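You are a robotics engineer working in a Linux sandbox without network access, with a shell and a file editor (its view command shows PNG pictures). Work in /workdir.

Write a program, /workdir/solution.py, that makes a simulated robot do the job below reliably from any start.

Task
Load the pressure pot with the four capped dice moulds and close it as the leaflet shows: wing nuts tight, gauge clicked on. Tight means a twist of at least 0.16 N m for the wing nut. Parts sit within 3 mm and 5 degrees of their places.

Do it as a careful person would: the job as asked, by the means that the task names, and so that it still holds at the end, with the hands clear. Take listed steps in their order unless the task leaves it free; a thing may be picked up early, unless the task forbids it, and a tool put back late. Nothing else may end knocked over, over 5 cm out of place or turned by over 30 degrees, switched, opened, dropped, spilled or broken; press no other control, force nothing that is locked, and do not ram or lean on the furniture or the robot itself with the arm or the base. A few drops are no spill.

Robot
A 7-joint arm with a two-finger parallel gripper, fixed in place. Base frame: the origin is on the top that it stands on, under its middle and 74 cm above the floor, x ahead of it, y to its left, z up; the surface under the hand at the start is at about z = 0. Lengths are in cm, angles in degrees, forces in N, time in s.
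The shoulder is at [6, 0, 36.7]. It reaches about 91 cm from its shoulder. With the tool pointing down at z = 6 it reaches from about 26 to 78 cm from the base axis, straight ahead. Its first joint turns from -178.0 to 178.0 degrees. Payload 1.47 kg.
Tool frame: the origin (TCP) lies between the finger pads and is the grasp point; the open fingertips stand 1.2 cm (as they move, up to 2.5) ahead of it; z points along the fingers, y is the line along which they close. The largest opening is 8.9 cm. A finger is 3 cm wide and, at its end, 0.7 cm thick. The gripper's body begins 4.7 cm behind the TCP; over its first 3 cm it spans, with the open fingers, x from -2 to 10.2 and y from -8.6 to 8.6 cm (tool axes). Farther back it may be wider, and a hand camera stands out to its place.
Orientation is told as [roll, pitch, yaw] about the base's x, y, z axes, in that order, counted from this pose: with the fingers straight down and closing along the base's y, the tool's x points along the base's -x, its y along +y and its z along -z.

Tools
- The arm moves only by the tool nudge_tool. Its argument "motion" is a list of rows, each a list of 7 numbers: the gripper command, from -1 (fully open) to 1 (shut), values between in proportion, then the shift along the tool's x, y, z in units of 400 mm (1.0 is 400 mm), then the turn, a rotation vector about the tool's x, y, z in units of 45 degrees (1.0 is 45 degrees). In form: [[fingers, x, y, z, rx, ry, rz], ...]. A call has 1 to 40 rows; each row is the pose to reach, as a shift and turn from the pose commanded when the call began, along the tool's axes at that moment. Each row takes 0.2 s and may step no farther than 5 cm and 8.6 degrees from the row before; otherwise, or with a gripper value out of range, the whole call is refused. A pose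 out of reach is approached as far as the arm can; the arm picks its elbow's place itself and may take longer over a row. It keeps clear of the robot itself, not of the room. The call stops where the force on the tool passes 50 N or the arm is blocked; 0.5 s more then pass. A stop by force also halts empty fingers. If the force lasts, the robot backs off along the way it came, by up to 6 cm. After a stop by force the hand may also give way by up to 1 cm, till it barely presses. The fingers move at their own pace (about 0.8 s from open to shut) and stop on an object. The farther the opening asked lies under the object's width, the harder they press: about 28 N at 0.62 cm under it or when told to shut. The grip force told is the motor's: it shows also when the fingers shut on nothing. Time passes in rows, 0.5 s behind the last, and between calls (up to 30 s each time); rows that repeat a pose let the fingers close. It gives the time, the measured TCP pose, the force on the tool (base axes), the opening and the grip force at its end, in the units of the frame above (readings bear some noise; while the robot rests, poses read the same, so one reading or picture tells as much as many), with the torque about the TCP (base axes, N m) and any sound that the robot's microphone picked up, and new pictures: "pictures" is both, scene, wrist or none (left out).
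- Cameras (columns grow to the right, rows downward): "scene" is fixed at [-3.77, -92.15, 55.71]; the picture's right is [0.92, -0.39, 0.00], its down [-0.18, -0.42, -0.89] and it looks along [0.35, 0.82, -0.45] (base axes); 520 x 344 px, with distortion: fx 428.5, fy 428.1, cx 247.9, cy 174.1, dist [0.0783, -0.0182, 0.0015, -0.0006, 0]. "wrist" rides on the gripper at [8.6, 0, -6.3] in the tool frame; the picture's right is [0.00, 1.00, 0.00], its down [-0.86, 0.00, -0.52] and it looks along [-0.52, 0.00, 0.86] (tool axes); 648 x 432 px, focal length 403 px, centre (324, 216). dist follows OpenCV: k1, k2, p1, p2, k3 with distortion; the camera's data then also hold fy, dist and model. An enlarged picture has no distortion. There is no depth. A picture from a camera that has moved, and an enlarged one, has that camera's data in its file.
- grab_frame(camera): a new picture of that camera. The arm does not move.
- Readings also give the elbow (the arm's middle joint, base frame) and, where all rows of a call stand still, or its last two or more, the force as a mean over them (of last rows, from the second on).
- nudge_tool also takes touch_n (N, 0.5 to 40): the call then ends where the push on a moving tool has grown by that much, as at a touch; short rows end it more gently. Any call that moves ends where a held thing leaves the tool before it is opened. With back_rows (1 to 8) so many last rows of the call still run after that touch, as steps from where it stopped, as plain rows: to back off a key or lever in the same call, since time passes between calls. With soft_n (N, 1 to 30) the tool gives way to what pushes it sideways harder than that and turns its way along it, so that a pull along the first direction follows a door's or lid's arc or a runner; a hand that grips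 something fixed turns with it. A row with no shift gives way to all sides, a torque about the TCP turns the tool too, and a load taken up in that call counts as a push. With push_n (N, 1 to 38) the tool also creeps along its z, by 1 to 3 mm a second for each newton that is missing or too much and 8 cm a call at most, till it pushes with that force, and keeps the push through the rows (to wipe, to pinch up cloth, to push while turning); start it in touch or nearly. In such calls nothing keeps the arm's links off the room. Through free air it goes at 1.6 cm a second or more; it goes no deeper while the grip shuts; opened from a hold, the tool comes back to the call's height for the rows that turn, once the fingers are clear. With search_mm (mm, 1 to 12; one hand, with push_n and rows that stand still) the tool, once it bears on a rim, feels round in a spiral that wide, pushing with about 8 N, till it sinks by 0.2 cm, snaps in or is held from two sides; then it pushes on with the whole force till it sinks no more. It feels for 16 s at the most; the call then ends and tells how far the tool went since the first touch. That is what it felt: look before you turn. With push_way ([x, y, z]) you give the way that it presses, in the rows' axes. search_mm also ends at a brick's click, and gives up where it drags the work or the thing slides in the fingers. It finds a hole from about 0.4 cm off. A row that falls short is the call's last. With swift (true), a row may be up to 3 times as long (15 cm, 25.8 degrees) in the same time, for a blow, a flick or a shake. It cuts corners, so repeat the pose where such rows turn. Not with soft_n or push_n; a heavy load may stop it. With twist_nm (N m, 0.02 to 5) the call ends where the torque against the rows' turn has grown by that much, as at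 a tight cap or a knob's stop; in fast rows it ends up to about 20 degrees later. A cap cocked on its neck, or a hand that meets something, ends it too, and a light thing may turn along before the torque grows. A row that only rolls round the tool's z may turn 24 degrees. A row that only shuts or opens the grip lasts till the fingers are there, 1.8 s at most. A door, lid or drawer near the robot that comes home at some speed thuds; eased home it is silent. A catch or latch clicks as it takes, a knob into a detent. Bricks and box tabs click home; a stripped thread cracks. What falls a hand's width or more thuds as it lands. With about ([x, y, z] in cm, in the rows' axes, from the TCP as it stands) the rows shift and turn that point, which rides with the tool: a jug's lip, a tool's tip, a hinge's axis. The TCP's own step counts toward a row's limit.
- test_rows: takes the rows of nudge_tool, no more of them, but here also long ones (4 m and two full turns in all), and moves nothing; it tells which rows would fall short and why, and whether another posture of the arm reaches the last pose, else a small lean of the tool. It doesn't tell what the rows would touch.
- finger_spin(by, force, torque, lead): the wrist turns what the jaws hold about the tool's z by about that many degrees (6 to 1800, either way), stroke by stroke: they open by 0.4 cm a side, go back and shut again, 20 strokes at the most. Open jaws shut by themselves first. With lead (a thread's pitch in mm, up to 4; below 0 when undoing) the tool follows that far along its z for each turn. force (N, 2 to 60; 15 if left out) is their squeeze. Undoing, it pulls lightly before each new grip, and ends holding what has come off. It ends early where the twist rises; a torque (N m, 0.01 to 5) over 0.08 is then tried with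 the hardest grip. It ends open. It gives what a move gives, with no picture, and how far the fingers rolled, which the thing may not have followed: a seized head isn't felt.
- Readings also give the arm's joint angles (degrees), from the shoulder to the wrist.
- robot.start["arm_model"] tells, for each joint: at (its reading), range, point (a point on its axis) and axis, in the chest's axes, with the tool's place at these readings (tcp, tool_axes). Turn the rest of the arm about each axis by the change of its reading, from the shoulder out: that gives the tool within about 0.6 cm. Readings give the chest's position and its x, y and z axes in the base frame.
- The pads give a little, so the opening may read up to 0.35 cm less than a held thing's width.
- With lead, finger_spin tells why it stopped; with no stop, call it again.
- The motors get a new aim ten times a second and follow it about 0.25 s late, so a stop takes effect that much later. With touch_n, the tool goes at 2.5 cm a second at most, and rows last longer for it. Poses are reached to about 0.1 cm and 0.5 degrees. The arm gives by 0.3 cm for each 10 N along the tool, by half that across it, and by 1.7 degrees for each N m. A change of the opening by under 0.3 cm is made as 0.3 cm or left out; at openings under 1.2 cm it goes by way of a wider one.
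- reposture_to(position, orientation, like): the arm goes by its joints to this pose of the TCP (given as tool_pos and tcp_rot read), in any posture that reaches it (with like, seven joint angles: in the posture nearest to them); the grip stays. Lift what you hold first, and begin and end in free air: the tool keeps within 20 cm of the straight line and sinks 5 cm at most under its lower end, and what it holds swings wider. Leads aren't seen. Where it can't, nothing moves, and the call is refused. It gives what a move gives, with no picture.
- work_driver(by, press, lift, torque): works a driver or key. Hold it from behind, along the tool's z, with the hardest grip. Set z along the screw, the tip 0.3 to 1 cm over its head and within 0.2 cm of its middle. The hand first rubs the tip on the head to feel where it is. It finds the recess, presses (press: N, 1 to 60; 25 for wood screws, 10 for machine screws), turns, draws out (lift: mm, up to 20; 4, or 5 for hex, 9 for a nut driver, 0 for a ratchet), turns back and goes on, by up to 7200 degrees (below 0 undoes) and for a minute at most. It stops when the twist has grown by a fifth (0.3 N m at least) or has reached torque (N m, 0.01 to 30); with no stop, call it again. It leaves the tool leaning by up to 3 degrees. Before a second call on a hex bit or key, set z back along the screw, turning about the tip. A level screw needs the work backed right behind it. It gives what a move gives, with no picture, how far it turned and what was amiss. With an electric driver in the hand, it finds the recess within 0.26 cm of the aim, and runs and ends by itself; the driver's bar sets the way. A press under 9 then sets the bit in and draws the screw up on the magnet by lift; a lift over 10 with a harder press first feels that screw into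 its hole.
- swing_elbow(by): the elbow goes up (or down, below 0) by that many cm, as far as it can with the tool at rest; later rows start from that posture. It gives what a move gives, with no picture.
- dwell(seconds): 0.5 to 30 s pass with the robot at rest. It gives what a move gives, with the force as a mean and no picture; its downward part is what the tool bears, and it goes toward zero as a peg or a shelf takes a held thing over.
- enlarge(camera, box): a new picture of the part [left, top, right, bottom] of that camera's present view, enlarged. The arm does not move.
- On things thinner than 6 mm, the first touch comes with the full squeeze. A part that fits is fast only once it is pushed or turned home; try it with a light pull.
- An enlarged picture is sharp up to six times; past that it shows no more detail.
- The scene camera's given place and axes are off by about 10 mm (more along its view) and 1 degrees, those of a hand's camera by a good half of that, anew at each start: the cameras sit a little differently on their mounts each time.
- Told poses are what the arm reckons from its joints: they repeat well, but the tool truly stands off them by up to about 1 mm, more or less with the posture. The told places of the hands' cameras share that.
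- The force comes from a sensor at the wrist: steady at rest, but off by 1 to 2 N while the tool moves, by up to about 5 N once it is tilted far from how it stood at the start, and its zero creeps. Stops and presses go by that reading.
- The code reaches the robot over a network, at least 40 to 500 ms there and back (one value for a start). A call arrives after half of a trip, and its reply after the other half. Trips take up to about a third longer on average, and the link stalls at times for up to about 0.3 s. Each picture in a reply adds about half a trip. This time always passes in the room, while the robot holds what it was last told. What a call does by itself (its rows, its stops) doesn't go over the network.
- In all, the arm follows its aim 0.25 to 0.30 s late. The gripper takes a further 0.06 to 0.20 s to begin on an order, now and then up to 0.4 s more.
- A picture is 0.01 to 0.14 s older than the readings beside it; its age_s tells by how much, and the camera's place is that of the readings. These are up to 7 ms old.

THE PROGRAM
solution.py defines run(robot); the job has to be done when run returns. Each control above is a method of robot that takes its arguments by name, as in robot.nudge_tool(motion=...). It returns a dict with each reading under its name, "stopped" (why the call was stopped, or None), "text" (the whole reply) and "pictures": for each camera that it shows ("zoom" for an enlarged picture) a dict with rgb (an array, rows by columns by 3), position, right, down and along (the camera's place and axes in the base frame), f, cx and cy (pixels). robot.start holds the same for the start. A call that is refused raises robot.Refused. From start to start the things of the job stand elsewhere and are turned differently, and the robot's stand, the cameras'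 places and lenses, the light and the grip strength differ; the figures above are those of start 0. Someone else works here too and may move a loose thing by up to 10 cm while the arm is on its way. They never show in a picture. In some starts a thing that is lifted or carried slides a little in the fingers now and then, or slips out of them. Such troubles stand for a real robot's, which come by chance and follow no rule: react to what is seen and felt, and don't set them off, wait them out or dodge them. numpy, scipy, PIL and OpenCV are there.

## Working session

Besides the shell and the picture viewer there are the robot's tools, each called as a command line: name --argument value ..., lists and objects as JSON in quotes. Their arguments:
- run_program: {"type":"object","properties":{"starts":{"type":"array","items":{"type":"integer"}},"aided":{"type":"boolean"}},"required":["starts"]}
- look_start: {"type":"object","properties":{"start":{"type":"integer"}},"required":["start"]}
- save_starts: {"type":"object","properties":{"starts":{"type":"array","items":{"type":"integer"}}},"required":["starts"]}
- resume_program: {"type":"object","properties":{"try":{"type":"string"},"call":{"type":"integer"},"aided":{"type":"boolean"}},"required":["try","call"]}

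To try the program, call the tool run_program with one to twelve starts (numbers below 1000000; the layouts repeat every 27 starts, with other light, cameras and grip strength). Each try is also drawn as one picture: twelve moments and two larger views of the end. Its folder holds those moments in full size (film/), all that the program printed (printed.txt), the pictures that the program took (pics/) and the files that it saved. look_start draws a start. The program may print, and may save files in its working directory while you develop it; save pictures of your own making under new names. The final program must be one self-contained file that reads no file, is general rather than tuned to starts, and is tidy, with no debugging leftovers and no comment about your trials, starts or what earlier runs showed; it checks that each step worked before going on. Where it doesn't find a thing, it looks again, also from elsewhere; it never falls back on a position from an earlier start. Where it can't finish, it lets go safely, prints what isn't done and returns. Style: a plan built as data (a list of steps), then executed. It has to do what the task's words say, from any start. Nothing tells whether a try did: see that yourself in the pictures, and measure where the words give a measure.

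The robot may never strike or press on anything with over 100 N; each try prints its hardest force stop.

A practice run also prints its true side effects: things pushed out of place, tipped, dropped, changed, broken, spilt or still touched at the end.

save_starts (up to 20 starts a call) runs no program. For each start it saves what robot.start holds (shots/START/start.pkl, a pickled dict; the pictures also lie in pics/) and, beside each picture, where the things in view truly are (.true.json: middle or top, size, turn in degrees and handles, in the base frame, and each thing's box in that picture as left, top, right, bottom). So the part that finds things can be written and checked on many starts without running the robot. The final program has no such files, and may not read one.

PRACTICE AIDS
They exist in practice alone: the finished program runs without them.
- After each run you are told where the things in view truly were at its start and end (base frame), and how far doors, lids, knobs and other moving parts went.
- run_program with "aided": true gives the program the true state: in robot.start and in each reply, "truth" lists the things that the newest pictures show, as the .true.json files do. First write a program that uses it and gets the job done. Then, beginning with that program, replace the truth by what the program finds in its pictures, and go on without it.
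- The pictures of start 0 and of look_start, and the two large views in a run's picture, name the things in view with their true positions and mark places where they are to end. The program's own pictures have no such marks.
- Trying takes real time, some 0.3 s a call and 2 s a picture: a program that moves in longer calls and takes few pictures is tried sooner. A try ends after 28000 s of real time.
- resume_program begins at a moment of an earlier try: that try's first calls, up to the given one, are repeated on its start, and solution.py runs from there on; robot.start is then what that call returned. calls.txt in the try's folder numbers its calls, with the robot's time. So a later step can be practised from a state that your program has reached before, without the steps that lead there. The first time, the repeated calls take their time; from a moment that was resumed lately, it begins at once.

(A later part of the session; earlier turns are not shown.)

```bash
cd /workdir && ls && wc -l src/*.py && cat build.sh && cat src/a_head.py src/b_shapes.py
```

```text
__pycache__
at.py
build.sh
cal0.py
dev.py
kin.py
kin0.py
lib.py
m0.npy
meas.py
mont.py
o1.txt
o2.txt
off.py
pics
runs
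shots
solution.py
src
start0
t1.py
t10.py
t11.py
t12.py
t13.py
t14.py
t15.py
t16.py
t2.py
t3.py
t4.py
t5.py
t6.py
t7.py
t8.py
t9.py
tab.py
x1.py
x2.py
x_collect.py
   56 src/DEBUG.py
   98 src/a_head.py
  299 src/b_shapes.py
   66 src/c_kin.py
  195 src/d_fit.py
  238 src/e_arm.py
  186 src/f_grasp.py
  131 src/g_find.py
  198 src/h_bench.py
  236 src/i_hand.py
  150 src/j_job.py
 1853 total
#!/bin/bash
# lib.py = all sources + debug; solution.py = lib + experiment file, or (no argument) the final program without DEV lines
cd /workdir; cat src/[a-z]_*.py src/DEBUG.py > lib.py
if [ -n "$1" ]; then cat lib.py "$1" > solution.py; else cat src/[a-z]_*.py | grep -v '# DEV$' > solution.py; fi
"""Loads the pressure pot with its four capped dice moulds and closes it as the leaflet shows.

Lengths are in cm and angles in degrees; a pose is a 4 x 4 matrix in the base frame.
Things are found by fitting the edges of their shapes to pictures from the wrist camera.
"""
import copy
import heapq
import itertools
from collections import deque
from dataclasses import dataclass, field, replace
from functools import lru_cache

import cv2
import numpy as np
from numpy.lib.stride_tricks import sliding_window_view
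from scipy.signal import fftconvolve
from scipy.spatial import ConvexHull
from scipy.spatial.transform import Rotation

X, Y, Z = np.eye(3)


class Trouble(Exception):
    """A step did not work out."""


# ---------------------------------------------------------------- poses

def shift(x=0.0, y=0.0, z=0.0):
    pose = np.eye(4)
    pose[:3, 3] = x, y, z
    return pose


def turn(axis, angle):
    pose = np.eye(4)
    pose[:3, :3] = cv2.Rodrigues(np.radians(angle) * np.asarray(axis, float))[0]
    return pose


def placed(pose, position):
    pose = pose.copy()
    pose[:3, 3] = position
    return pose


def inverse(pose):
    back = np.eye(4)
    back[:3, :3] = pose[:3, :3].T
    back[:3, 3] = -pose[:3, :3].T @ pose[:3, 3]
    return back


def apply(pose, points):
    return np.asarray(points, float) @ pose[:3, :3].T + pose[:3, 3]


def unit(vector):
    return vector / np.maximum(np.linalg.norm(vector, axis=-1, keepdims=True), 1e-9)


def wrap(angle, period=360.0):
    return (angle + period / 2) % period - period / 2


def bearing(vector):
    return float(np.degrees(np.arctan2(vector[1], vector[0])))


def angle_between(a, b):
    return float(np.degrees(np.arccos(np.clip(unit(a) @ unit(b), -1, 1))))


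def tilt_of(pose):
    return angle_between(pose[:3, 2], Z)


def turn_vector(pose):
    return Rotation.from_matrix(pose[:3, :3]).as_rotvec(degrees=True)


def righting(axis, toward=Z):
    """The shortest turn that brings one direction to another."""
    about = np.cross(axis, toward)
    return turn(unit(about) if np.linalg.norm(about) > 1e-6 else X, angle_between(axis, toward))


def upright(pose):
    return placed(righting(pose[:3, 2]) @ pose, pose[:3, 3])


def apart(a, b):
    """The level distance between two poses."""
    return float(np.linalg.norm(a[:2, 3] - b[:2, 3]))


DOWN = turn(Y, 180)


# ---------------------------------------------------------------- shapes

SKIN = 0.03


@dataclass
class Tube:
    """An upright cylinder, hollow if it has a bore."""
    radius: float
    low: float
    high: float
    bore: float = 0.0
    at: tuple = (0.0, 0.0)

    def gap(self, points):
        r = np.sqrt((points[..., 0] - self.at[0]) ** 2 + (points[..., 1] - self.at[1]) ** 2)
        side = np.maximum(r - self.radius, self.bore - r) if self.bore else r - self.radius
        end = np.maximum(points[..., 2] - self.high, self.low - points[..., 2])
        return np.where((side > 0) & (end > 0), np.sqrt(side * side + end * end), np.maximum(side, end))

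    def hides(self, points, rays):
        start, way = points[:, :2] - self.at, rays[:, :2]
        a, b = np.maximum((way * way).sum(1), 1e-9), (start * way).sum(1)

        def span(radius):
            root = np.sqrt(np.maximum(b * b - a * ((start * start).sum(1) - radius ** 2), 0))
            return (-b - root) / a, (-b + root) / a

        rise = np.where(np.abs(rays[:, 2]) < 1e-9, 1e-9, rays[:, 2])
        ends = (self.low + SKIN - points[:, 2]) / rise, (self.high - SKIN - points[:, 2]) / rise
        enter, leave = span(self.radius - SKIN)
        enter = np.maximum(np.maximum(enter, np.minimum(*ends)), 0)
        leave = np.minimum(np.minimum(leave, np.maximum(*ends)), 1)
        hit = enter < leave
        if self.bore:
            first, last = span(self.bore + SKIN)
            hit &= (enter < first) | (leave > last)
        return hit

    def skin(self):
        angles = np.linspace(0, 2 * np.pi, max(16, int(5 * self.radius)), endpoint=False)
        return np.array([(self.at[0] + self.radius * np.cos(a), self.at[1] + self.radius * np.sin(a), z)
                         for a in angles for z in (self.low, self.high)])


class Hull:
    """The convex body round some corners."""

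    def __init__(self, corners):
        self.corners = np.array(corners, float)
        self.planes = np.unique(ConvexHull(self.corners).equations.round(6), axis=0)

    def gap(self, points):
        return (self.planes[:, :3] @ points.reshape(-1, 3).T + self.planes[:, 3:]).max(0).reshape(points.shape[:-1])

    def hides(self, points, rays):
        height = points @ self.planes[:, :3].T + self.planes[:, 3] + SKIN
        rate = rays @ self.planes[:, :3].T
        at = -height / np.where(np.abs(rate) < 1e-9, 1e-9, rate)
        return np.where(rate < 0, at, 0).max(1).clip(0) < np.where(rate >= 0, at, 1).min(1).clip(None, 1)

    def skin(self):
        return self.corners


def box(xs, ys, zs):
    return Hull(list(itertools.product(xs, ys, zs)))


ANY, DARK, BRIGHT, RED, PURPLE, BLUE, YELLOW = np.array(
    [(0, 0, 0), (-1, -1, -1), (1, 1, 1), (1, -1, 0), (1, -2, 1), (-1, -1, 1), (1, 1, -2)], float)


def stroke(a, b, tint=ANY, pitch=0.14):
    """A straight edge, as rows of a point, the direction there and the tint that shows on its left."""
    a, b = np.array(a, float), np.array(b, float)
    count = max(2, int(np.linalg.norm(b - a) / pitch))
    return np.c_[a + np.outer((np.arange(count) + 0.5) / count, b - a), np.tile([*unit(b - a), *tint], (count, 1))]


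def outline(corners, tint=ANY, pitch=0.14, closed=True):
    return np.vstack([stroke(a, b, tint, pitch) for a, b in zip(corners, corners[1:] + corners[:1] * closed)])


def circle(radius, z, tint=ANY, at=(0, 0)):
    a = np.linspace(0, 2 * np.pi, int(np.clip(42 * radius ** 0.6, 24, 130)), endpoint=False)
    return np.c_[at[0] + radius * np.cos(a), at[1] + radius * np.sin(a), np.full(len(a), z),
                 -np.sin(a), np.cos(a), np.tile([0, *tint], (len(a), 1))]


@dataclass
class Wall:
    """The side of a cylinder, whose two edges lie where the eye's rays graze it."""
    radius: float
    low: float
    high: float
    tint: tuple = (0, 0, 0)
    at: tuple = (0.0, 0.0)

    def edges(self, eye):
        to_eye = eye[:2] - self.at
        if np.linalg.norm(to_eye) < 1.5 * self.radius:
            return []
        swing, strokes = np.arccos(self.radius / np.linalg.norm(to_eye)), []
        for side in (-1, 1):
            a = np.arctan2(to_eye[1], to_eye[0]) + side * swing
            x, y = self.at[0] + self.radius * np.cos(a), self.at[1] + self.radius * np.sin(a)
            strokes.append(stroke(*[(x, y, self.low), (x, y, self.high)][::side], self.tint))
        return strokes


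@dataclass(eq=False)
class Shape:
    """A kind of thing, with its origin in the middle of its foot: its bodies and the edges that show.

    It looks the same again after a turn by its period about its axis.
    """
    name: str
    solids: list
    rims: list = field(default_factory=list)
    walls: list = field(default_factory=list)
    period: float = 0.0

    def __post_init__(self):
        self.skin = np.vstack([solid.skin() for solid in self.solids])
        self.height = self.skin[:, 2].max()
        self.middle = np.array([0, 0, self.height / 2])
        self.radius = np.linalg.norm(self.skin - self.middle, axis=1).max()

    def edges(self, eye):
        """The points of the edges that an eye at this place sees, their directions and their tints."""
        edges = np.vstack(self.rims + [edge for wall in self.walls for edge in wall.edges(eye)])
        rays = eye - edges[:, :3]
        seen = ~self.hides(edges[:, :3], rays) & (np.abs((unit(rays) * edges[:, 3:6]).sum(1)) < 0.93)
        return np.split(edges[seen], 3, axis=1)

    def hides(self, points, rays):
        return np.any([solid.hides(points, rays) for solid in self.solids], axis=0)

    def gap(self, points):
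        return np.min([solid.gap(points) for solid in self.solids], axis=0)


@dataclass(eq=False)
class Thing:
    """A shape in a pose; the doubt is how much farther out its surface may truly be."""
    shape: Shape
    pose: np.ndarray
    doubt: float = 0.0
    score: float = 0.0
    _bounds = (None,)

    @property
    def middle(self):
        return apply(self.pose, self.shape.middle)

    @property
    def skin(self):
        return apply(self.pose, self.shape.skin)

    @property
    def bounds(self):
        """The lowest and the highest corner of a box round it."""
        if self._bounds[0] is not self.pose:
            self._bounds = self.pose, self.skin.min(0) - self.doubt, self.skin.max(0) + self.doubt
        return self._bounds[1:]

    def gap(self, points):
        return self.shape.gap((points - self.pose[:3, 3]) @ self.pose[:3, :3]) - self.doubt

    def hides(self, points, eye):
        back = inverse(self.pose)
        points = apply(back, points)
        return self.shape.hides(points, apply(back, eye) - points)


def diagonals(radius):
    return [(radius * np.cos(a), radius * np.sin(a)) for a in np.radians([45, 135, 225, 315])]


STUDS = diagonals(9.15)
RINGS = diagonals(4.4)
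POT_FLOOR, POT_FLANGE, POT_GASKET, STUD_TOP, POT_BORE = 0.9, 7.7, 7.82, 9.9, 7.4
CARRIER_FLOOR, RING_TOP = 0.4, 1.2
CAP_PLUG = 0.6
COVER_TOP, BLOCK_TOP, BLOCK_HALF = 0.6, 3.6, 1.35
HUB_RADIUS, HUB_TOP = 0.84, 1.1
WING = [(0.8, 0.33), (1.82, 0.87), (2.02, 1.97), (1.88, 2.2), (1.27, 2.2), (0.78, 1.12)]
LABEL = [(-3.5, -6.65, COVER_TOP), (3.5, -6.65, COVER_TOP), (3.5, -4.55, COVER_TOP), (-3.5, -4.55, COVER_TOP)]
RESIN = [(0.87, 0, 2.3), (0, 0.87, 2.3), (-0.87, 0, 2.3), (0, -0.87, 2.3)]

POT = Shape(
    "pot",
    [Tube(7.65, 0, POT_GASKET - 0.1, POT_BORE), Tube(7.65, 0, POT_FLOOR), Tube(10.3, 7.0, POT_FLANGE, POT_BORE)]
    + [Tube(0.4, POT_FLANGE, STUD_TOP, at=at) for at in STUDS],
    [circle(10.27, POT_FLANGE), circle(8.1, POT_GASKET, DARK), circle(7.6, POT_GASKET, BRIGHT)]
    + [circle(0.33, STUD_TOP, at=at) for at in STUDS],
    [Wall(0.4, POT_FLANGE + 0.1, STUD_TOP - 0.1, at=at) for at in STUDS], period=90)
CARRIER = Shape(
    "carrier",
    [Tube(7.15, 0, CARRIER_FLOOR), Tube(0.5, 0, 4.8), Tube(0.9, 4.8, 6.4)]
    + [Tube(2.36, 0, RING_TOP, 2.15, at) for at in RINGS],
    [circle(7.15, CARRIER_FLOOR), circle(0.73, 6.4), circle(0.9, 4.8, DARK)]
    + [circle(radius, RING_TOP, at=at) for at in RINGS for radius in (2.15, 2.36)],
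    [Wall(0.9, 4.8, 6.3, DARK), Wall(0.5, 0.6, 4.7)], period=90)
MOULD = Shape(
    "mould", [Tube(2.0, 0, 2.3), Tube(2.0, 0, 3.0, 1.45)],
    [circle(2.0, 3.0), circle(1.54, 3.0), circle(2.0, 0.05, RED), outline(RESIN)],
    [Wall(2.0, 0.1, 2.9, RED)], period=90)
CAP = Shape(
    "cap", [Tube(2.0, CAP_PLUG, 1.65), Tube(1.86, 1, 1.8), Tube(1.38, 0, 1)],
    [circle(1.85, 1.8), circle(2.0, 1.65), circle(2.0, CAP_PLUG), circle(1.38, 0.05)],
    [Wall(2.0, CAP_PLUG, 1.65, PURPLE)])
COVER = Shape(
    "cover",
    [Tube(10.3, 0, COVER_TOP), box((-BLOCK_HALF, BLOCK_HALF), (-BLOCK_HALF, BLOCK_HALF), (0, BLOCK_TOP)),
     box((-3.6, 3.6), (-0.5, 0.5), (1.15, 2.15)), Tube(0.45, 0, 4.9)],
    [circle(10.3, COVER_TOP), circle(0.45, 4.8), outline(LABEL, YELLOW, 0.3),
     outline([(x, y, BLOCK_TOP) for x, y in diagonals(BLOCK_HALF * 2 ** 0.5)], pitch=0.2)]
    + [circle(0.42, COVER_TOP, at=at) for at in STUDS],
    [Wall(0.45, BLOCK_TOP + 0.1, 4.8)], period=360)
NUT = Shape(
    "wing nut",
    [Tube(HUB_RADIUS, 0, HUB_TOP, 0.42)]
    + [Hull([(side * x, y, z) for x, z in WING for y in (-0.19, 0.19)]) for side in (-1, 1)],
    [circle(HUB_RADIUS, 0.03), circle(HUB_RADIUS, HUB_TOP - 0.03), circle(0.52, 0.0), circle(0.52, HUB_TOP)]
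    + [outline([(side * x, y, z) for x, z in WING], closed=False) for side in (-1, 1) for y in (-0.19, 0.19)],
    [Wall(HUB_RADIUS, 0.05, HUB_TOP - 0.05)], period=180)
GAUGE = Shape(
    "gauge", [Tube(2.2, 1.9, 3.8), Tube(1.2, 0, 2.0)],
    [circle(1.99, 3.8, BRIGHT), circle(2.2, 3.65), circle(2.2, 1.9), circle(1.2, 0.05)],
    [Wall(2.2, 1.9, 3.65, DARK), Wall(1.2, 0.1, 1.3)])

STAND = Thing(Shape("robot's stand", [box((-13.5, 12.6), (-16.3, 20.5), (6.8, 10)), Tube(11.5, 0, 7),
                                      Tube(6.4, 10, 11.2, at=(6, 0)), Tube(5.2, 10, 26, at=(6, 0)),
                                      Tube(3.0, 10, 120, at=(-11, 13))]), np.eye(4))
TABLE = Thing(Shape("table", [box((-150, 150), (-150, 150), (-50, 0))]), np.eye(4))

FULL_OPEN = 8.88


def tip_reach(opening):
    """How far the fingertips stand ahead of the TCP: they swing on links as they close."""
    return float(np.sqrt(5.5 ** 2 - (opening / 2 - 0.89) ** 2) - 2.95)


@lru_cache(maxsize=None)
def hand_shape(opening):
    """The gripper in the tool frame, with points all over its surface as its skin."""
    half, tip = opening / 2, tip_reach(opening)
    knuckle = np.interp(opening, (0, 1.8, 4.4, 8.9), (5.3, 5.9, 7.0, 8.6))
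    level = np.interp(opening, (0, 1.8, 4.4, 8.9), (-3.2, -3.4, -4.0, -6.2))
    blocks = []
    for side in (-1, 1):
        for width, section in (
                (1.5, [(half, tip - 3.85), (half, tip), (half + 0.7, tip - 3.85), (half + 0.7, tip)]),
                (1.0, [(half + 0.7, tip - 4), (half + 0.7, tip - 0.9), (half + 1.35, tip - 4), (half + 1.35, tip - 0.9)]),
                (1.45, [(min(half, 2.0), -4.6), (half + 0.4, tip - 3.6), (3.2, -4.6), (half + 1.7, tip - 3.9)]),
                (1.05, [(half + 1, tip - 4.6), (half + 1.3, tip - 3.4), (half + 2.6, tip - 6.3), (half + 3.6, tip - 5.3)]),
                (0.65, [(4.6, level - 3), (half + 3.3, tip - 5.1), (5.4, level - 3), (knuckle, level)])):
            blocks.append(([(x, side * y, z) for x in (-width, width) for y, z in section], 0.45))
    blocks.append(([(x * w, y, z) for x in (-1, 1) for y in (-4.9, 4.9) for w, z in ((3.7, -15), (2.4, -4.5))], 1.0))
    blocks.append((list(itertools.product((-5.6, -3.0), (-1.7, 1.7), (-11.6, -7.9))), 1.0))
    blocks.append(([(x, y, z) for y in (-1.3, 1.3) for x, z in ((7.5, -7.3), (9.6, -6.0), (8.8, -9.4), (10.9, -8.1))], 0.9))
    blocks.append(([(x, y, z) for y in (-0.8, 0.8) for x, z in ((3, -11.7), (8.1, -8.2), (3, -13.1), (8.8, -9.3))], 0.9))
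    skin = []
    for corners, pitch in blocks:
        cube = np.reshape(corners, (2, 2, 2, 3))
        counts = [2 + int(np.linalg.norm(np.diff(cube, axis=axis), axis=-1).max() / pitch) for axis in range(3)]
        weights = [np.linspace((1, 0), (0, 1), count) for count in counts]
        lattice = np.einsum("ia,jb,kc,abcd->ijkd", *weights, cube)
        inner = np.zeros(counts, bool)
        inner[1:-1, 1:-1, 1:-1] = True
        skin.append(lattice[~inner])
    shape = Shape("hand", [Hull(corners) for corners, _ in blocks[:11]])
    shape.skin = np.vstack(skin)
    return shape


def hand_at(pose, opening):
    return Thing(hand_shape(round(float(np.clip(opening, 0, FULL_OPEN)), 1)), pose)


def gaps(points, things, slack=0.0, within=3.0):
    """For each of the things that lie near these points, their least distance less their slack."""
    columns, slack, found = points.T.copy(), np.broadcast_to(slack, len(points)), [within]
    for thing in things:
        low, high = thing.bounds
        near = np.flatnonzero(columns[2] < high[2] + within)
        for axis in (0, 1) * bool(len(near)):
            near = near[np.abs(columns[axis, near] - (low[axis] + high[axis]) / 2) < (high[axis] - low[axis]) / 2 + within]
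        if len(near):
            found.append((thing.gap(points[near]) - slack[near]).min())
    return np.array(found)


def clearance(points, things):
    return float(gaps(points, things).min())
```

```bash
cd /workdir && cat src/c_kin.py src/e_arm.py
```

```text
# ---------------------------------------------------------------- the arm's kinematics

SHOULDER = np.array([6.0, 0.0, 36.7])
UPPER_ARM = np.array([5.25, 0.0, 29.3])
FOREARM = np.array([7.75, 0.0, -34.25])
WRIST = np.array([7.6, 0.0, -24.68])
LIMITS = np.array([(-175, 175), (-116, 118), (-175, 175), (-3, 181), (-175, 175), (-95, 178), (-175, 175)], float)
FLANGE = np.diag([1.0, -1.0, -1.0])


def turns(axis, angles):
    return Rotation.from_rotvec(np.outer(angles, axis), degrees=True).as_matrix()


def forward(joints):
    """The tool's poses for rows of joint angles, and balls (middles, radii) that cover the arm's links."""
    q = np.atleast_2d(joints).T
    upper = turns(Z, q[0]) @ turns(Y, q[1]) @ turns(Z, q[2])
    fore = upper @ turns(Y, q[3] - 180)
    hand = fore @ turns(Z, -q[4]) @ turns(Y, q[5])
    elbow = SHOULDER + upper @ UPPER_ARM
    wrist = elbow + fore @ FOREARM
    poses = np.tile(np.eye(4), (q.shape[1], 1, 1))
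    poses[:, :3, :3] = hand @ turns(Z, -q[6]) @ FLANGE
    poses[:, :3, 3] = wrist + hand @ WRIST
    balls = [elbow] + [wrist + fore[:, :, 2] * up for up in (24, 16, 8, 0)]
    balls += [wrist + hand @ np.array([7.6, 0, z]) for z in (0, -7.5)]
    return poses, np.stack(balls, 1), np.array([7.0, 5.5, 6.0, 6.5, 6.0, 5.0, 4.5])


def postures(pose, step=3.0):
    """All the joint angles that give this pose of the tool, in steps of the last joint."""
    last = np.arange(-174, 174.1, step)
    hand = pose[:3, :3] @ FLANGE @ turns(Z, last)
    line = pose[:3, 3] - hand @ WRIST - SHOULDER
    upper_length, fore_length = np.linalg.norm(UPPER_ARM), np.linalg.norm(FOREARM)
    cosine = ((line * line).sum(1) - upper_length ** 2 - fore_length ** 2) / (2 * upper_length * fore_length)
    near = np.abs(cosine) < 1
    if not near.any():
        return np.zeros((0, 7))
    last, hand, line = last[near], hand[near], unit(line[near])
    bend = np.degrees(np.arccos(cosine[near])) - bearing(FOREARM[::-2]) + bearing(UPPER_ARM[::-2])
    fold = turns(Y, bend)
    own = unit(UPPER_ARM + fold @ FOREARM)
    side, across = unit(np.cross(Z, line)), np.broadcast_to(Y, own.shape)
    flat = np.stack([line, side, np.cross(line, side)], -1) @ np.stack([own, across, np.cross(own, across)], 1)
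    fore, hinge = (flat @ fold)[:, :, 2], hand[:, :, 1]
    c = (fore * line).sum(1) * (line * hinge).sum(1)
    a, b = (fore * hinge).sum(1) - c, (np.cross(line, fore) * hinge).sum(1)
    ratio = -c / np.maximum(np.hypot(a, b), 1e-9)
    found = []
    for branch in (1, -1):
        swivel = np.arctan2(b, a) + branch * np.arccos(ratio.clip(-1, 1))
        upper = Rotation.from_rotvec(line * swivel[:, None]).as_matrix() @ flat
        rest = (upper @ fold).transpose(0, 2, 1) @ hand
        fifth = np.degrees(np.arctan2(rest[:, 0, 1], rest[:, 1, 1]))
        sixth = np.degrees(np.arctan2(-rest[:, 2, 0], rest[:, 2, 2]))
        for sign in (1, -1):
            first = np.degrees(np.arctan2(sign * upper[:, 1, 2], sign * upper[:, 0, 2]))
            second = sign * np.degrees(np.arccos(upper[:, 2, 2].clip(-1, 1)))
            third = np.degrees(np.arctan2(sign * upper[:, 2, 1], -sign * upper[:, 2, 0]))
            found.append(np.stack([first, second, third, bend + 180, fifth, sixth, last], 1)[np.abs(ratio) < 1])
    found = np.vstack(found)
    return found[((found > LIMITS[:, 0] + 1) & (found < LIMITS[:, 1] - 1)).all(1)]


# ---------------------------------------------------------------- moving the arm

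CAMERA = np.array([8.61, 0.0, -6.3])
COLUMN = Thing(Shape("arm's column", [Tube(6.0, 10, 44, at=(6, 0))]), np.eye(4))


def strain(joints):
    """A cost for postures near the joints' ends, with the elbow low, or with the wrist or shoulder in line."""
    room = np.minimum(joints - LIMITS[:, 0], LIMITS[:, 1] - joints) * (1, 1, 1, 3, 1, 1, 0.7)
    cost = (12 / (room + 2)).sum(1) + np.maximum(55 - forward(joints)[1][:, 0, 2], 0) / 25
    for bend, twist in ((5, 4), (1, 2)):
        cost += 0.6 * np.exp(-(joints[:, bend] / 12) ** 2) * np.sin(np.radians(joints[:, twist])) ** 4
    return cost + (np.abs(joints[:, 2]) > 115)


def link_clearance(joints, things):
    """For each row of joint angles, the least distance from the arm's links to the things."""
    _, balls, radii = forward(joints)
    gaps = [(thing.gap(balls) - radii).min(1) for thing in things]
    return np.min(gaps + [(COLUMN.gap(balls[:, 4:]) - radii[4:]).min(1) + 1], axis=0)


def chains(poses, things):
    """Ways to pass through poses that lie close together without changing posture: costs and joint angles."""
    costs = ways = None
    for pose in poses:
        joints = postures(pose)
        if len(joints):
            joints = joints[link_clearance(joints, things) > 0.3]
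        if not len(joints):
            return np.zeros(0), np.zeros((0, len(poses), 7))
        if ways is None:
            costs, ways = strain(joints), joints[:, None]
        else:
            jump = np.abs(joints[:, None] - ways[:, -1]).max(2)
            through = costs + (jump / 30) ** 2
            best = through.argmin(1)
            costs = strain(joints) + through.min(1)
            ways = np.concatenate([ways[best], joints[:, None]], 1)
    order = costs.argsort()
    order = order[np.abs(np.diff(ways[order], axis=1)).max(axis=(1, 2), initial=0) < 50]
    return costs[order] / len(poses), ways[order]


class Arm:
    """The robot's controls, in terms of poses."""

    def __init__(self, robot):
        self.robot = robot
        self.mount = np.eye(4)
        self.held = None
        self.asked = FULL_OPEN
        self.random = np.random.default_rng(0)
        self.rest()
        self.offsets = deque(maxlen=20)
        self.frame = self.view()
        self.camera = inverse(self.pose) @ self.frame.told

    def _read(self, reply):
        self.reply = reply
        attitude = Rotation.from_euler("xyz", reply["tcp_rot"], degrees=True).as_matrix()
        self.pose = shift(*reply["tool_pos"])
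        self.pose[:3, :3] = attitude @ DOWN[:3, :3]
        self.joints = np.array(reply["joint angles"], float)
        self.opening = reply["gripper_width"]
        self.force = np.array(reply["contact_force"], float)
        return reply

    def rest(self, seconds=0.5):
        return self._read(self.robot.dwell(seconds=seconds))

    def rows(self, goal, step=4.0, swing=8.0):
        change = inverse(self.pose) @ goal
        offset, angles = change[:3, 3], turn_vector(change)
        count = int(np.clip(np.ceil(max(np.linalg.norm(offset) / step, np.linalg.norm(angles) / swing)), 1, 36))
        return [self.row(offset * k / count, angles * k / count) for k in range(1, count + 1)]

    def row(self, offset=(0, 0, 0), angles=(0, 0, 0)):
        fingers = np.clip(1 - 2 * self.asked / FULL_OPEN, -1, 1)
        return [float(value) for value in (fingers, *np.divide(offset, 40), *np.divide(angles, 45))]

    def run(self, rows, **options):
        return self._read(self.robot.nudge_tool(motion=rows, pictures="none", **options))

    def move(self, goal, step=4.0, **options):
        rows = self.rows(goal, step)
        return self.run(rows, **options)

    def settle(self, goal, tries=3):
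        """Moves to a pose close by and takes up what the arm falls short."""
        for _ in range(tries):
            change = inverse(self.pose) @ goal
            if np.linalg.norm(change[:3, 3]) < 0.065 and np.linalg.norm(turn_vector(change)) < 0.3:
                break
            self.move(goal, 1.5)

    def roll(self, angle, step, sink=0.0, **options):
        """Turns the tool about its own axis; gives the angle that it went."""
        before, shares = self.pose, np.linspace(0, 1, int(np.ceil(angle / step)) + 1)[1:]
        self.run([self.row(share * sink * Z, share * angle * Z) for share in shares], **options)
        return wrap(bearing((inverse(before) @ self.pose)[:3, 0]) - 90) + 90

    def twist(self):
        """The torque that resists a turn about the tool's axis."""
        return -float(self.pose[:3, 2] @ self.reply["torque"])

    def can_move(self, *goals):
        return not self.robot.test_rows(motion=[self.rows(goal, 400, 720)[0] for goal in goals]).get("would fall short")

    def fingers(self, opening):
        self.asked = float(np.clip(opening, 0, FULL_OPEN))
        return self.run([self.row()] * 3)

    def _view(self, picture):
        """A view whose place agrees with the readings of the tool, which differ a little from the camera's."""
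        view = View(picture, hand_at(self.pose, self.opening), self.mount)
        self.offsets.append(view.told[:3, 3] - apply(self.pose, CAMERA))
        view.told[:3, 3] -= np.mean(self.offsets, axis=0)
        return view

    def view(self):
        return self._view(self.robot.grab_frame(camera="wrist")["pictures"]["wrist"])

    def close_up(self, points, margin=0.8):
        """A view enlarged round some points."""
        view = self.frame
        view.told = self.pose @ self.camera
        pixels = view.project(points)
        low, high = pixels.min(0), pixels.max(0)
        size = (high - low + 2 * margin * view.scale(np.mean(points, 0))) / view.size
        size = np.clip(size.max(), 1 / 5, 1) * view.size
        if size[0] > 0.85 * view.size[0]:
            return self.view()
        corner = ((low + high - size) / 2).clip(0, view.size - size)
        reply = self.robot.enlarge(camera="wrist", box=[int(value) for value in (*corner, *corner + size)])
        return self._view(reply["pictures"]["zoom"])

    def body(self):
        """Points on the hand and on what it holds, in the tool frame."""
        points = hand_at(self.pose, max(self.opening, self.asked)).shape.skin[::3]
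        return np.vstack([points, apply(self.held.pose, self.held.shape.skin)]) if self.held else points

    def _way_cost(self, stations, things, margin):
        """The cost of a way through joint space; endless if it comes too near anything."""
        legs = [np.linspace(a, b, 2 + int(np.abs(b - a).max() / 4)) for a, b in zip(stations, stations[1:])]
        joints = np.vstack(legs)
        poses, body = forward(joints)[0], self.body()
        ends = [stations[0], stations[-1]]
        if link_clearance(joints, things).min() < min(1.0, link_clearance(np.array(ends), things).min()) - 0.3:
            return np.inf
        gaps = [clearance(apply(pose, body), things + [COLUMN]) for pose in poses[[0, -1]]]
        for index in self.random.permutation(len(poses)):
            travel = np.linalg.norm(poses[[0, -1], :3, 3] - poses[index, :3, 3], axis=1)
            if clearance(apply(poses[index], body), things + [COLUMN]) < min(margin, *(gaps + 0.2 * travel - 0.3)):
                return np.inf
        cost = sum(np.abs(b - a).max() for a, b in zip(stations, stations[1:])) / 100
        if self.held:
            cost += max(tilt_of(pose @ self.held.pose) for pose in poses) / 20 + poses[:, 2, 3].max() / 15
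        return cost

    def plan_way(self, goal, things, margin=2.5):
        """Stations in joint space that lead to the goal clear of the things, or None."""
        ends = forward([self.joints, goal])[0]
        best, way = self._way_cost([self.joints, goal], things, margin), [goal]
        if best < np.inf and (not self.held or np.abs(goal - self.joints).max() < 30):
            return way
        options = []
        for height in (17, 22, 28, 36):
            stations = []
            for share in np.linspace(0, 1, 5):
                joints = self.joints + share * (goal - self.joints)
                pose = forward(joints)[0][0]
                if self.held:
                    lean = righting((pose @ self.held.pose)[:3, 2])
                    pose = placed(lean @ pose, pose[:3, 3])
                pose[2, 3] = max(height, ends[0, 2, 3] + share * (ends[1, 2, 3] - ends[0, 2, 3]))
                near = postures(pose)
                if len(near):
                    stations.append(near[np.argmin(np.linalg.norm(near - joints, axis=1) + 10 * strain(near))])
            options += [stations[1:-1], stations] + ([[stations[0], stations[-1]]] if stations else [])
        for attempt in range(160):
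            if attempt >= len(options) + 20 and best < np.inf:
                break
            if attempt < len(options):
                stations = options[attempt]
            else:
                shares = np.sort(self.random.uniform(0.1, 0.9, 1 + attempt % 2))
                stations = self.joints + np.outer(shares, goal - self.joints)
                stations += self.random.normal(0, 12 + attempt / 6, stations.shape) + (0, -8, 0, -8, 0, 0, 0)
                stations = list(stations.clip(LIMITS[:, 0] + 4, LIMITS[:, 1] - 4))
            cost = self._way_cost([self.joints, *stations, goal], things, margin) + 0.05 * len(stations)
            if cost < best:
                best, way = cost, [*stations, goal]
        return way if best < np.inf else None

    def travel(self, goal, things):
        """Goes to these joint angles through free air; says whether it got there."""
        way = self.plan_way(goal, things)
        if way is None:
            return False
        for station in way:
            count = int(np.ceil(np.abs(station - self.joints).max() / 70 + 1e-6))
            for joints in np.linspace(self.joints, station, count + 1)[1:]:
                pose = forward(joints)[0][0]
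                angles = Rotation.from_matrix(pose[:3, :3] @ DOWN[:3, :3].T).as_euler("xyz", degrees=True)
                try:
                    reply = self.robot.reposture_to(position=pose[:3, 3].tolist(), orientation=angles.tolist(),
                                                    like=joints.tolist())
                except self.robot.Refused:
                    log("   from", self.joints.round(), self.pose[:3, 3], "to", joints.round(), pose[:3, 3])  # DEV
                    return False
                if self._read(reply)["stopped"]:
                    return False
        self.rest()
        return True

    def go(self, poses, things, then=None):
        """Travels to the first pose, in a posture from which it can go on straight through the others."""
        costs, ways = chains(poses, things)
        costs = costs + np.abs(ways[:, 0] - self.joints).max(1, initial=0) / 150
        if then is not None and len(then):
            costs = costs + np.abs(ways[:, :1] - then).max(2).min(1) / 100
        for _ in range(4):
            if not np.isfinite(costs).any():
                break
            joints = ways[costs.argmin(), 0]
            if self.travel(joints, things) and (len(poses) == 1 or self.can_move(*poses[1:])):
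                return True
            costs[np.abs(ways[:, 0] - joints).max(1) < 20] = np.inf
        return False

    def aim(self, point, distance, heading, lean):
        """The tool's pose in which the camera looks at a point, along a heading and leaning from straight down."""
        camera = self.camera @ self.mount
        attitude = turn(Z, heading) @ turn(Y, angle_between(camera[:3, 2], Z) - lean) @ DOWN
        return placed(attitude, point - attitude[:3, :3] @ (camera[:3, 3] + distance * camera[:3, 2]))
```

```bash
cd /workdir && cat src/f_grasp.py src/j_job.py
```

```text
# ---------------------------------------------------------------- choosing grasps

@dataclass(frozen=True)
class Grip:
    """A way to take a thing: across a width, on an upright band (on its axis or aside), from some of its sides."""
    width: float
    low: float
    high: float
    sides: tuple = tuple(range(0, 360, 15))
    aside: float = 0.0


HUB = Grip(2 * HUB_RADIUS, 0.05, HUB_TOP - 0.05, (0, 180))
GRIPS = {
    CARRIER: [Grip(1.8, 4.85, 6.3)],
    MOULD: [Grip(4.0, 0.1, 2.95)],
    CAP: [Grip(4.0, CAP_PLUG, 1.65)],
    COVER: [Grip(2 * BLOCK_HALF, 0.8, BLOCK_TOP - 0.05, (0, 180))],
    NUT: [HUB, Grip(4.0, 1.3, 2.15, (90, 270)), *(Grip(0.38, 1.0, 2.1, (0, 180), aside) for aside in (-1.5, 1.5))],
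    GAUGE: [Grip(4.4, 1.95, 3.65)],
}
RELEASE, WING_ROOM = 0.9, 3.4


@dataclass(eq=False)
class Hold:
    """The tool's pose on a thing that is turned so that the jaws close along its y axis."""
    grip: Grip
    pose: np.ndarray
    cost: float = 0.0


@dataclass(eq=False)
class Place:
    """A pose for a held thing, turned as in a Hold by its side (None if any side will do).

    The hand comes down to it from the height of its rise, and must be able to turn it by its twist.
    """
    pose: np.ndarray
    rise: float
    side: float = None
    twist: float = 0.0
    cost: float = 0.0

    def suits(self, side, period):
        return self.side is None or abs(wrap(side - self.side, period)) < 8

    def poses(self, hold):
        """The tool's poses above the place, at it, and turned on by its twist."""
        turned = [self.pose @ turn(Z, -angle) @ hold.pose for angle in np.arange(0, self.twist + 1, 30)]
        return [shift(z=self.rise) @ turned[0], shift(z=self.rise / 2) @ turned[0], *turned]


@lru_cache
def holds(shape, grip):
    """All the poses in which the pads cover enough of the grip's band; those that cover more cost less."""
    length, tip = grip.high - grip.low, tip_reach(grip.width)
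    band = np.outer(np.linspace(grip.low, grip.high, 40), Z) + grip.aside * X
    wider = apply(turn(Z, -grip.sides[0]), shape.skin)
    wider = wider[np.abs(wider[:, 1]) > grip.width / 2 + 0.05] if grip.aside else wider[:0]
    heights = np.arange(max(grip.low + 0.05, grip.high - 2.1), grip.high, max(0.15, length / 12))
    found = []
    for lean in sorted({*range(-180, 180, 10), -15, -5, 5, 15}):
        spots = [(0, 0)] + [(0, 1.0), (-1.1, 0.2), (1.1, 0.2)] * (abs(lean) > 20)
        for height, (aside, depth) in itertools.product(heights[::1 + (abs(lean) > 20 and length > 1)], spots):
            pose = shift(grip.aside, 0, height) @ turn(Y, lean) @ DOWN @ shift(aside, 0, depth - tip)
            x, _, z = apply(inverse(pose), band).T
            covered = length * np.mean((np.abs(x) < 1.4) & (z < tip) & (z > tip - 3.5))
            x, _, beyond = apply(inverse(pose), wider).T
            if covered > 0.55 and (z > tip - 3).all() and ((np.abs(x) > 1.7) | (beyond > tip + 0.2)).all():
                cost = 2.5 * (1 / min(covered, 2) - 1 / min(length, 2)) + abs(wrap(lean, 180)) / 60 + 0.2 * abs(aside)
                found.append(Hold(grip, pose, cost))
    return found


def crowding(pose, opening, things):
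    """A cost for the hand's nearness to things; endless if it would touch one."""
    shape = hand_at(pose, opening).shape
    near = gaps(apply(pose, shape.skin), things, 0.035 * (tip_reach(opening) - shape.skin[:, 2]), 1.3)
    return np.inf if near.min() < 0.08 else float(np.maximum(0.2 / near - 0.25, 0).sum())


def reach_cost(poses, things):
    return max(chains(poses, things)[0].min(initial=np.inf) - 1.3, 0) / 2


def cheapest(options):
    """A choice of about the least total cost. Each gives its costs one by one, so that poor ones are dropped early."""
    heap = [(0.0, index, *option) for index, option in enumerate(options)]
    while heap:
        total, index, choice, costs = heapq.heappop(heap)
        cost = next(costs, None)
        if cost is None:
            return choice
        if cost < np.inf:
            heapq.heappush(heap, (total + cost - 0.15, index, choice, costs))
    return None


@dataclass(eq=False)
class Grasp:
    """A hold from a side of a thing, with the jaws' opening on the way in and the way back out."""
    hold: Hold
    side: float
    opening: float = 0.0
    way: np.ndarray = None

    def poses(self, thing):
        """The tool's poses above the thing and on it."""
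        at = thing.pose @ turn(Z, self.side) @ self.hold.pose
        return [shift(*self.way) @ at, shift(*self.way / 2) @ at, at]


class GraspPlanner:
    """Weighs the ways to take one thing and to put it somewhere, among the others."""

    def __init__(self, thing, others, rise):
        self.thing, self.others, self.rise = thing, others, rise
        self.solid = others + [COLUMN]
        for name in ("_shut_cost", "_way_in", "_pick_reach", "_put_room", "_put_reach"):
            setattr(self, name, lru_cache(None)(getattr(self, name)))

    def _tool(self, hold, side):
        return self.thing.pose @ turn(Z, side) @ hold.pose

    def _shut_cost(self, hold, side):
        at = self._tool(hold, side)
        return crowding(at, hold.grip.width, self.solid) + angle_between(-at[:3, 2], Z) / 90 + 2 * abs(at[2, 1])

    def _way_in(self, hold, side):
        at, options = self._tool(hold, side), []
        for way, spare in itertools.product((Z, unit(0.15 * Z - at[:3, 2])), (2.0, 0.9)):
            grasp = Grasp(hold, side, hold.grip.width + spare, way * self.rise)
            cost = max(crowding(pose, grasp.opening, self.solid + [self.thing]) for pose in grasp.poses(self.thing))
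            if clearance(self.thing.skin + grasp.way, self.others) > 0.3:
                options.append((cost / 2, grasp))
            if cost < 0.1 + self._shut_cost(hold, side):
                break
        return min(options, key=lambda option: option[0], default=(np.inf, None))

    def _pick_reach(self, hold, side):
        return reach_cost(self._way_in(hold, side)[1].poses(self.thing)[::2], self.others)

    def _put_room(self, hold, place):
        poses = place.poses(hold)[2:]
        cost = 0.0
        for pose, spare in itertools.product(poses, (WING_ROOM if place.twist else RELEASE, 0)):
            cost = max(cost, crowding(pose, hold.grip.width + spare, self.solid))
            if cost == np.inf:
                return cost
        eye = apply(shift(z=1.5) @ poses[0], CAMERA)
        seat = apply(place.pose, self.thing.shape.skin * (1, 1, 0) + (0, 0, 1))
        return cost + 2 * np.any([other.hides(seat, eye) for other in self.others if other.shape is POT], 0).mean()

    def _put_reach(self, hold, place):
        return reach_cost(place.poses(hold), self.others)

    def _costs(self, hold, side, place):
        yield hold.cost + place.cost
        yield self._put_room(hold, place)
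        yield self._shut_cost(hold, side)
        yield self._way_in(hold, side)[0]
        yield self._put_reach(hold, place)
        yield self._pick_reach(hold, side)

    def grasp(self, places, grips, lean=180, shunned=()):
        """The best grasp from which the thing can go to one of the places, and that place; or None."""
        options = []
        for hold in (hold for grip in grips for hold in holds(self.thing.shape, grip) if angle_between(-hold.pose[:3, 2], Z) < lean):
            reachable = [place for place in places if (place.pose @ hold.pose)[2, 2] < -0.3]
            for side in hold.grip.sides:
                at = self._tool(hold, side)
                if at[2, 2] < -0.3 and all(np.abs(at - pose)[:3, :3].max() > 0.25 or apart(at, pose) > 1 for pose in shunned):
                    options += [((hold, side, place), self._costs(hold, side, place))
                                for place in reachable if place.suits(side, self.thing.shape.period or 15)]
        choice = cheapest(options)
        return choice and (self._way_in(*choice[:2])[1], choice[2])

    def place(self, hold, places):
        """The best of the places for a thing that is already held, or None."""
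        def costs(place):
            yield place.cost + self._put_room(hold, place)
            yield self._put_reach(hold, place)
        return cheapest([(place, costs(place)) for place in places])


# ---------------------------------------------------------------- the job

@dataclass
class Step:
    """A part to fit: what it goes on and its pose there.

    It meets that part at the entry's height over its seat, with some play, and slides on under some force.
    A part that has to be fixed then rests short of its seat, by its travel.
    """
    name: str
    shape: Shape
    base: str
    seat: np.ndarray
    entry: float
    play: float = 0.14
    force: float = 5.0
    fixing: str = None
    travel: float = 0.0


COVER_LEVEL = POT_GASKET + COVER_TOP
PLAN = [
    Step("carrier", CARRIER, "pot", shift(z=POT_FLOOR), POT_GASKET - POT_FLOOR, play=0.25),
    *(Step(f"mould {k}", MOULD, "carrier", shift(*at, CARRIER_FLOOR), RING_TOP - CARRIER_FLOOR)
      for k, at in enumerate(RINGS, 1)),
    *(Step(f"cap {k}", CAP, f"mould {k}", shift(z=MOULD.height - CAP_PLUG), CAP_PLUG) for k in range(1, 5)),
    Step("cover", COVER, "pot", shift(z=POT_GASKET), STUD_TOP - POT_GASKET, play=0.11, force=7),
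    *(Step(f"wing nut {k}", NUT, "pot", shift(*STUDS[stud], COVER_LEVEL), STUD_TOP - COVER_LEVEL, fixing="screw", travel=0.75)
      for k, stud in enumerate((0, 2, 1, 3), 1)),
    Step("gauge", GAUGE, "cover", shift(z=BLOCK_TOP), 1.3, force=9, fixing="click", travel=0.1),
]


class Job:
    def __init__(self, robot):
        self.arm = Arm(robot)
        self.bench = Bench(self.arm, {step.shape: sum(other.shape is step.shape for other in PLAN) for step in PLAN})
        self.hand = Hand(self.arm, self.bench)

    def seat(self, step):
        return self.bench.seated[step.base].pose @ step.seat

    def seats(self, step):
        seat, screw = self.seat(step), step.fixing == "screw"
        return [Place(seat @ turn(Z, side), self.hand.rise(seat), None if screw else side, 180 * screw)
                for side in (GRIPS[step.shape][0].sides if step.shape is COVER else range(0, 360, 15))]

    def fetch(self, step):
        """Takes a part in a grasp that suits its seat, standing it up on the board first if need be."""
        hand, shape = self.hand, step.shape
        for _ in range(5):
            thing, views = self.bench.find(shape)
            planner = hand.planner(thing)
            choice = planner.grasp(self.seats(step), GRIPS[shape][:1], 21 if shape in (MOULD, CAP) else 1, hand.shunned)
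            if choice:
                hand.take(thing, choice[0], views, choice[1])
                return choice[1]
            choice = planner.grasp(hand.spots(thing), GRIPS[shape], 180, hand.shunned)
            if not choice:
                self.bench.loose.sort(key=lambda other: other is thing)
                raise Trouble("there is no way to grasp it")
            log("REGRASP", choice[0].hold.grip.width, tilt_of(choice[0].hold.pose), tilt_of(choice[1].pose))  # DEV
            hand.take(thing, choice[0], views, choice[1])
            hand.set_down(choice[1])
        raise Trouble("it does not come to stand upright")

    def aim(self, step, place):
        """Carries the part above its seat, looks at the seat once more and gives the pose for the part."""
        bench, seat = self.bench, self.seat(step)
        spin = inverse(seat) @ self.hand.carry(place)
        if step.shape is not COVER:
            views, held = [self.arm.view()], self.hand.load
            anchor, base = bench.anchor, bench.seated[step.base]
            seen = refine(replace(anchor), views, bench.things(anchor, TABLE) + [held], NUDGED)
            log("anchor", seen.pose[:3, 3] - anchor.pose[:3, 3], seen.score, *truth(seen))  # DEV
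            if seen.score < 0.3:
                raise Trouble("the pot is not where it was")
            bench.carry_along(anchor, seen.pose)
            if base is not anchor:
                refine(base, views, bench.things(base, TABLE) + [held], (0.1, 0.1, 0.01, 0.02, 0.02, 0.4))
                log("base", base.score, *truth(base))  # DEV
        return self.seat(step) @ spin

    def see(self, step):
        """Looks at a fitted part and notes its pose; gives the views. One that is not on its seat is loose again."""
        bench, thing, seat = self.bench, self.bench.seated[step.name], self.seat(step)
        views = bench.looks(thing, 2, leans=(8, 20, 30), margin=2.5)
        spins = [thing.pose @ spin for spin in attitudes(step.shape, (0,))] if step.fixing else [thing.pose]
        seen = locate(step.shape, views, thing.middle, spins, bench.things(thing, TABLE), 0.5, (0.3, 0.3, 0.5, 4, 4, 20))
        off = inverse(seat) @ seen.pose
        log("check", step.name, off[:3, 3], turn_vector(off), seen.score, *truth(seen))  # DEV
        turned = not step.fixing and step.shape.period and abs(wrap(bearing(off[:3, 0]), step.shape.period)) > 4
        if seen.score < 0.3 or turned or apart(seen.pose, seat) > 0.5 or tilt_of(off) > 5 or off[2, 3] > step.travel + 0.3:
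            bench.loose.insert(0, replace(bench.seated.pop(step.name), doubt=0.3))
            raise Trouble("it does not sit in its place")
        thing.pose, thing.score = placed(upright(seen.pose), (*seen.pose[:2, 3], seat[2, 3] + off[2, 3] * bool(step.fixing))), seen.score
        return views

    def put(self, step):
        """Brings a part onto its seat and keeps hold of it."""
        pose = self.aim(step, self.fetch(step))
        self.hand.lower(shift(z=step.travel) @ pose, step.entry - step.travel, step.play, step.force)
        self.bench.seated[step.name] = Thing(step.shape, pose)

    def hold_again(self, step):
        """Takes hold of a part that is on its seat but not fixed yet."""
        views, thing = self.see(step), self.bench.seated[step.name]
        places = [Place(thing.pose @ turn(Z, side), 5.0, side, 180 * (step.fixing == "screw")) for side in GRIPS[step.shape][0].sides]
        choice = self.hand.planner(thing).grasp(places, GRIPS[step.shape][:1], 1)
        if not choice:
            raise Trouble("there is no way to grasp it")
        self.hand.grip(thing, choice[0], views, choice[1])

    def fit(self, step):
        hand = self.hand
        if step.name not in self.bench.seated:
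            self.put(step)
        elif step.fixing:
            self.hold_again(step)
        thing, seat, fixed = self.bench.seated[step.name], self.seat(step), True
        try:
            if step.fixing == "screw":
                hand.screw(hand.load.pose[2, 3] - seat[2, 3])
            elif step.fixing == "click":
                fixed = hand.click()
        finally:
            if self.arm.held:
                left = hand.release(WING_ROOM if step.fixing else RELEASE, hand.rise(seat))
                thing.pose = placed(aligned(left.pose, seat, step.shape.period), (*left.pose[:2, 3], seat[2, 3]))
        if not fixed:
            hand.press(thing)
            raise Trouble("it has not snapped in")
        self.see(step)
        if thing.pose[2, 3] > seat[2, 3] + 0.35:
            raise Trouble("it is not home")

    def do(self, step):
        """Carries out a step, and begins it anew after any trouble."""
        self.hand.shunned = []
        for _ in range(8):
            try:
                if self.arm.held:
                    self.hand.set_down()
                return self.fit(step)
            except Trouble as trouble:
                print(f"{step.name}: {trouble}")
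                log("TROUBLE", step.name, trouble)  # DEV
        raise Trouble(f"the {step.name} could not be fitted")
```

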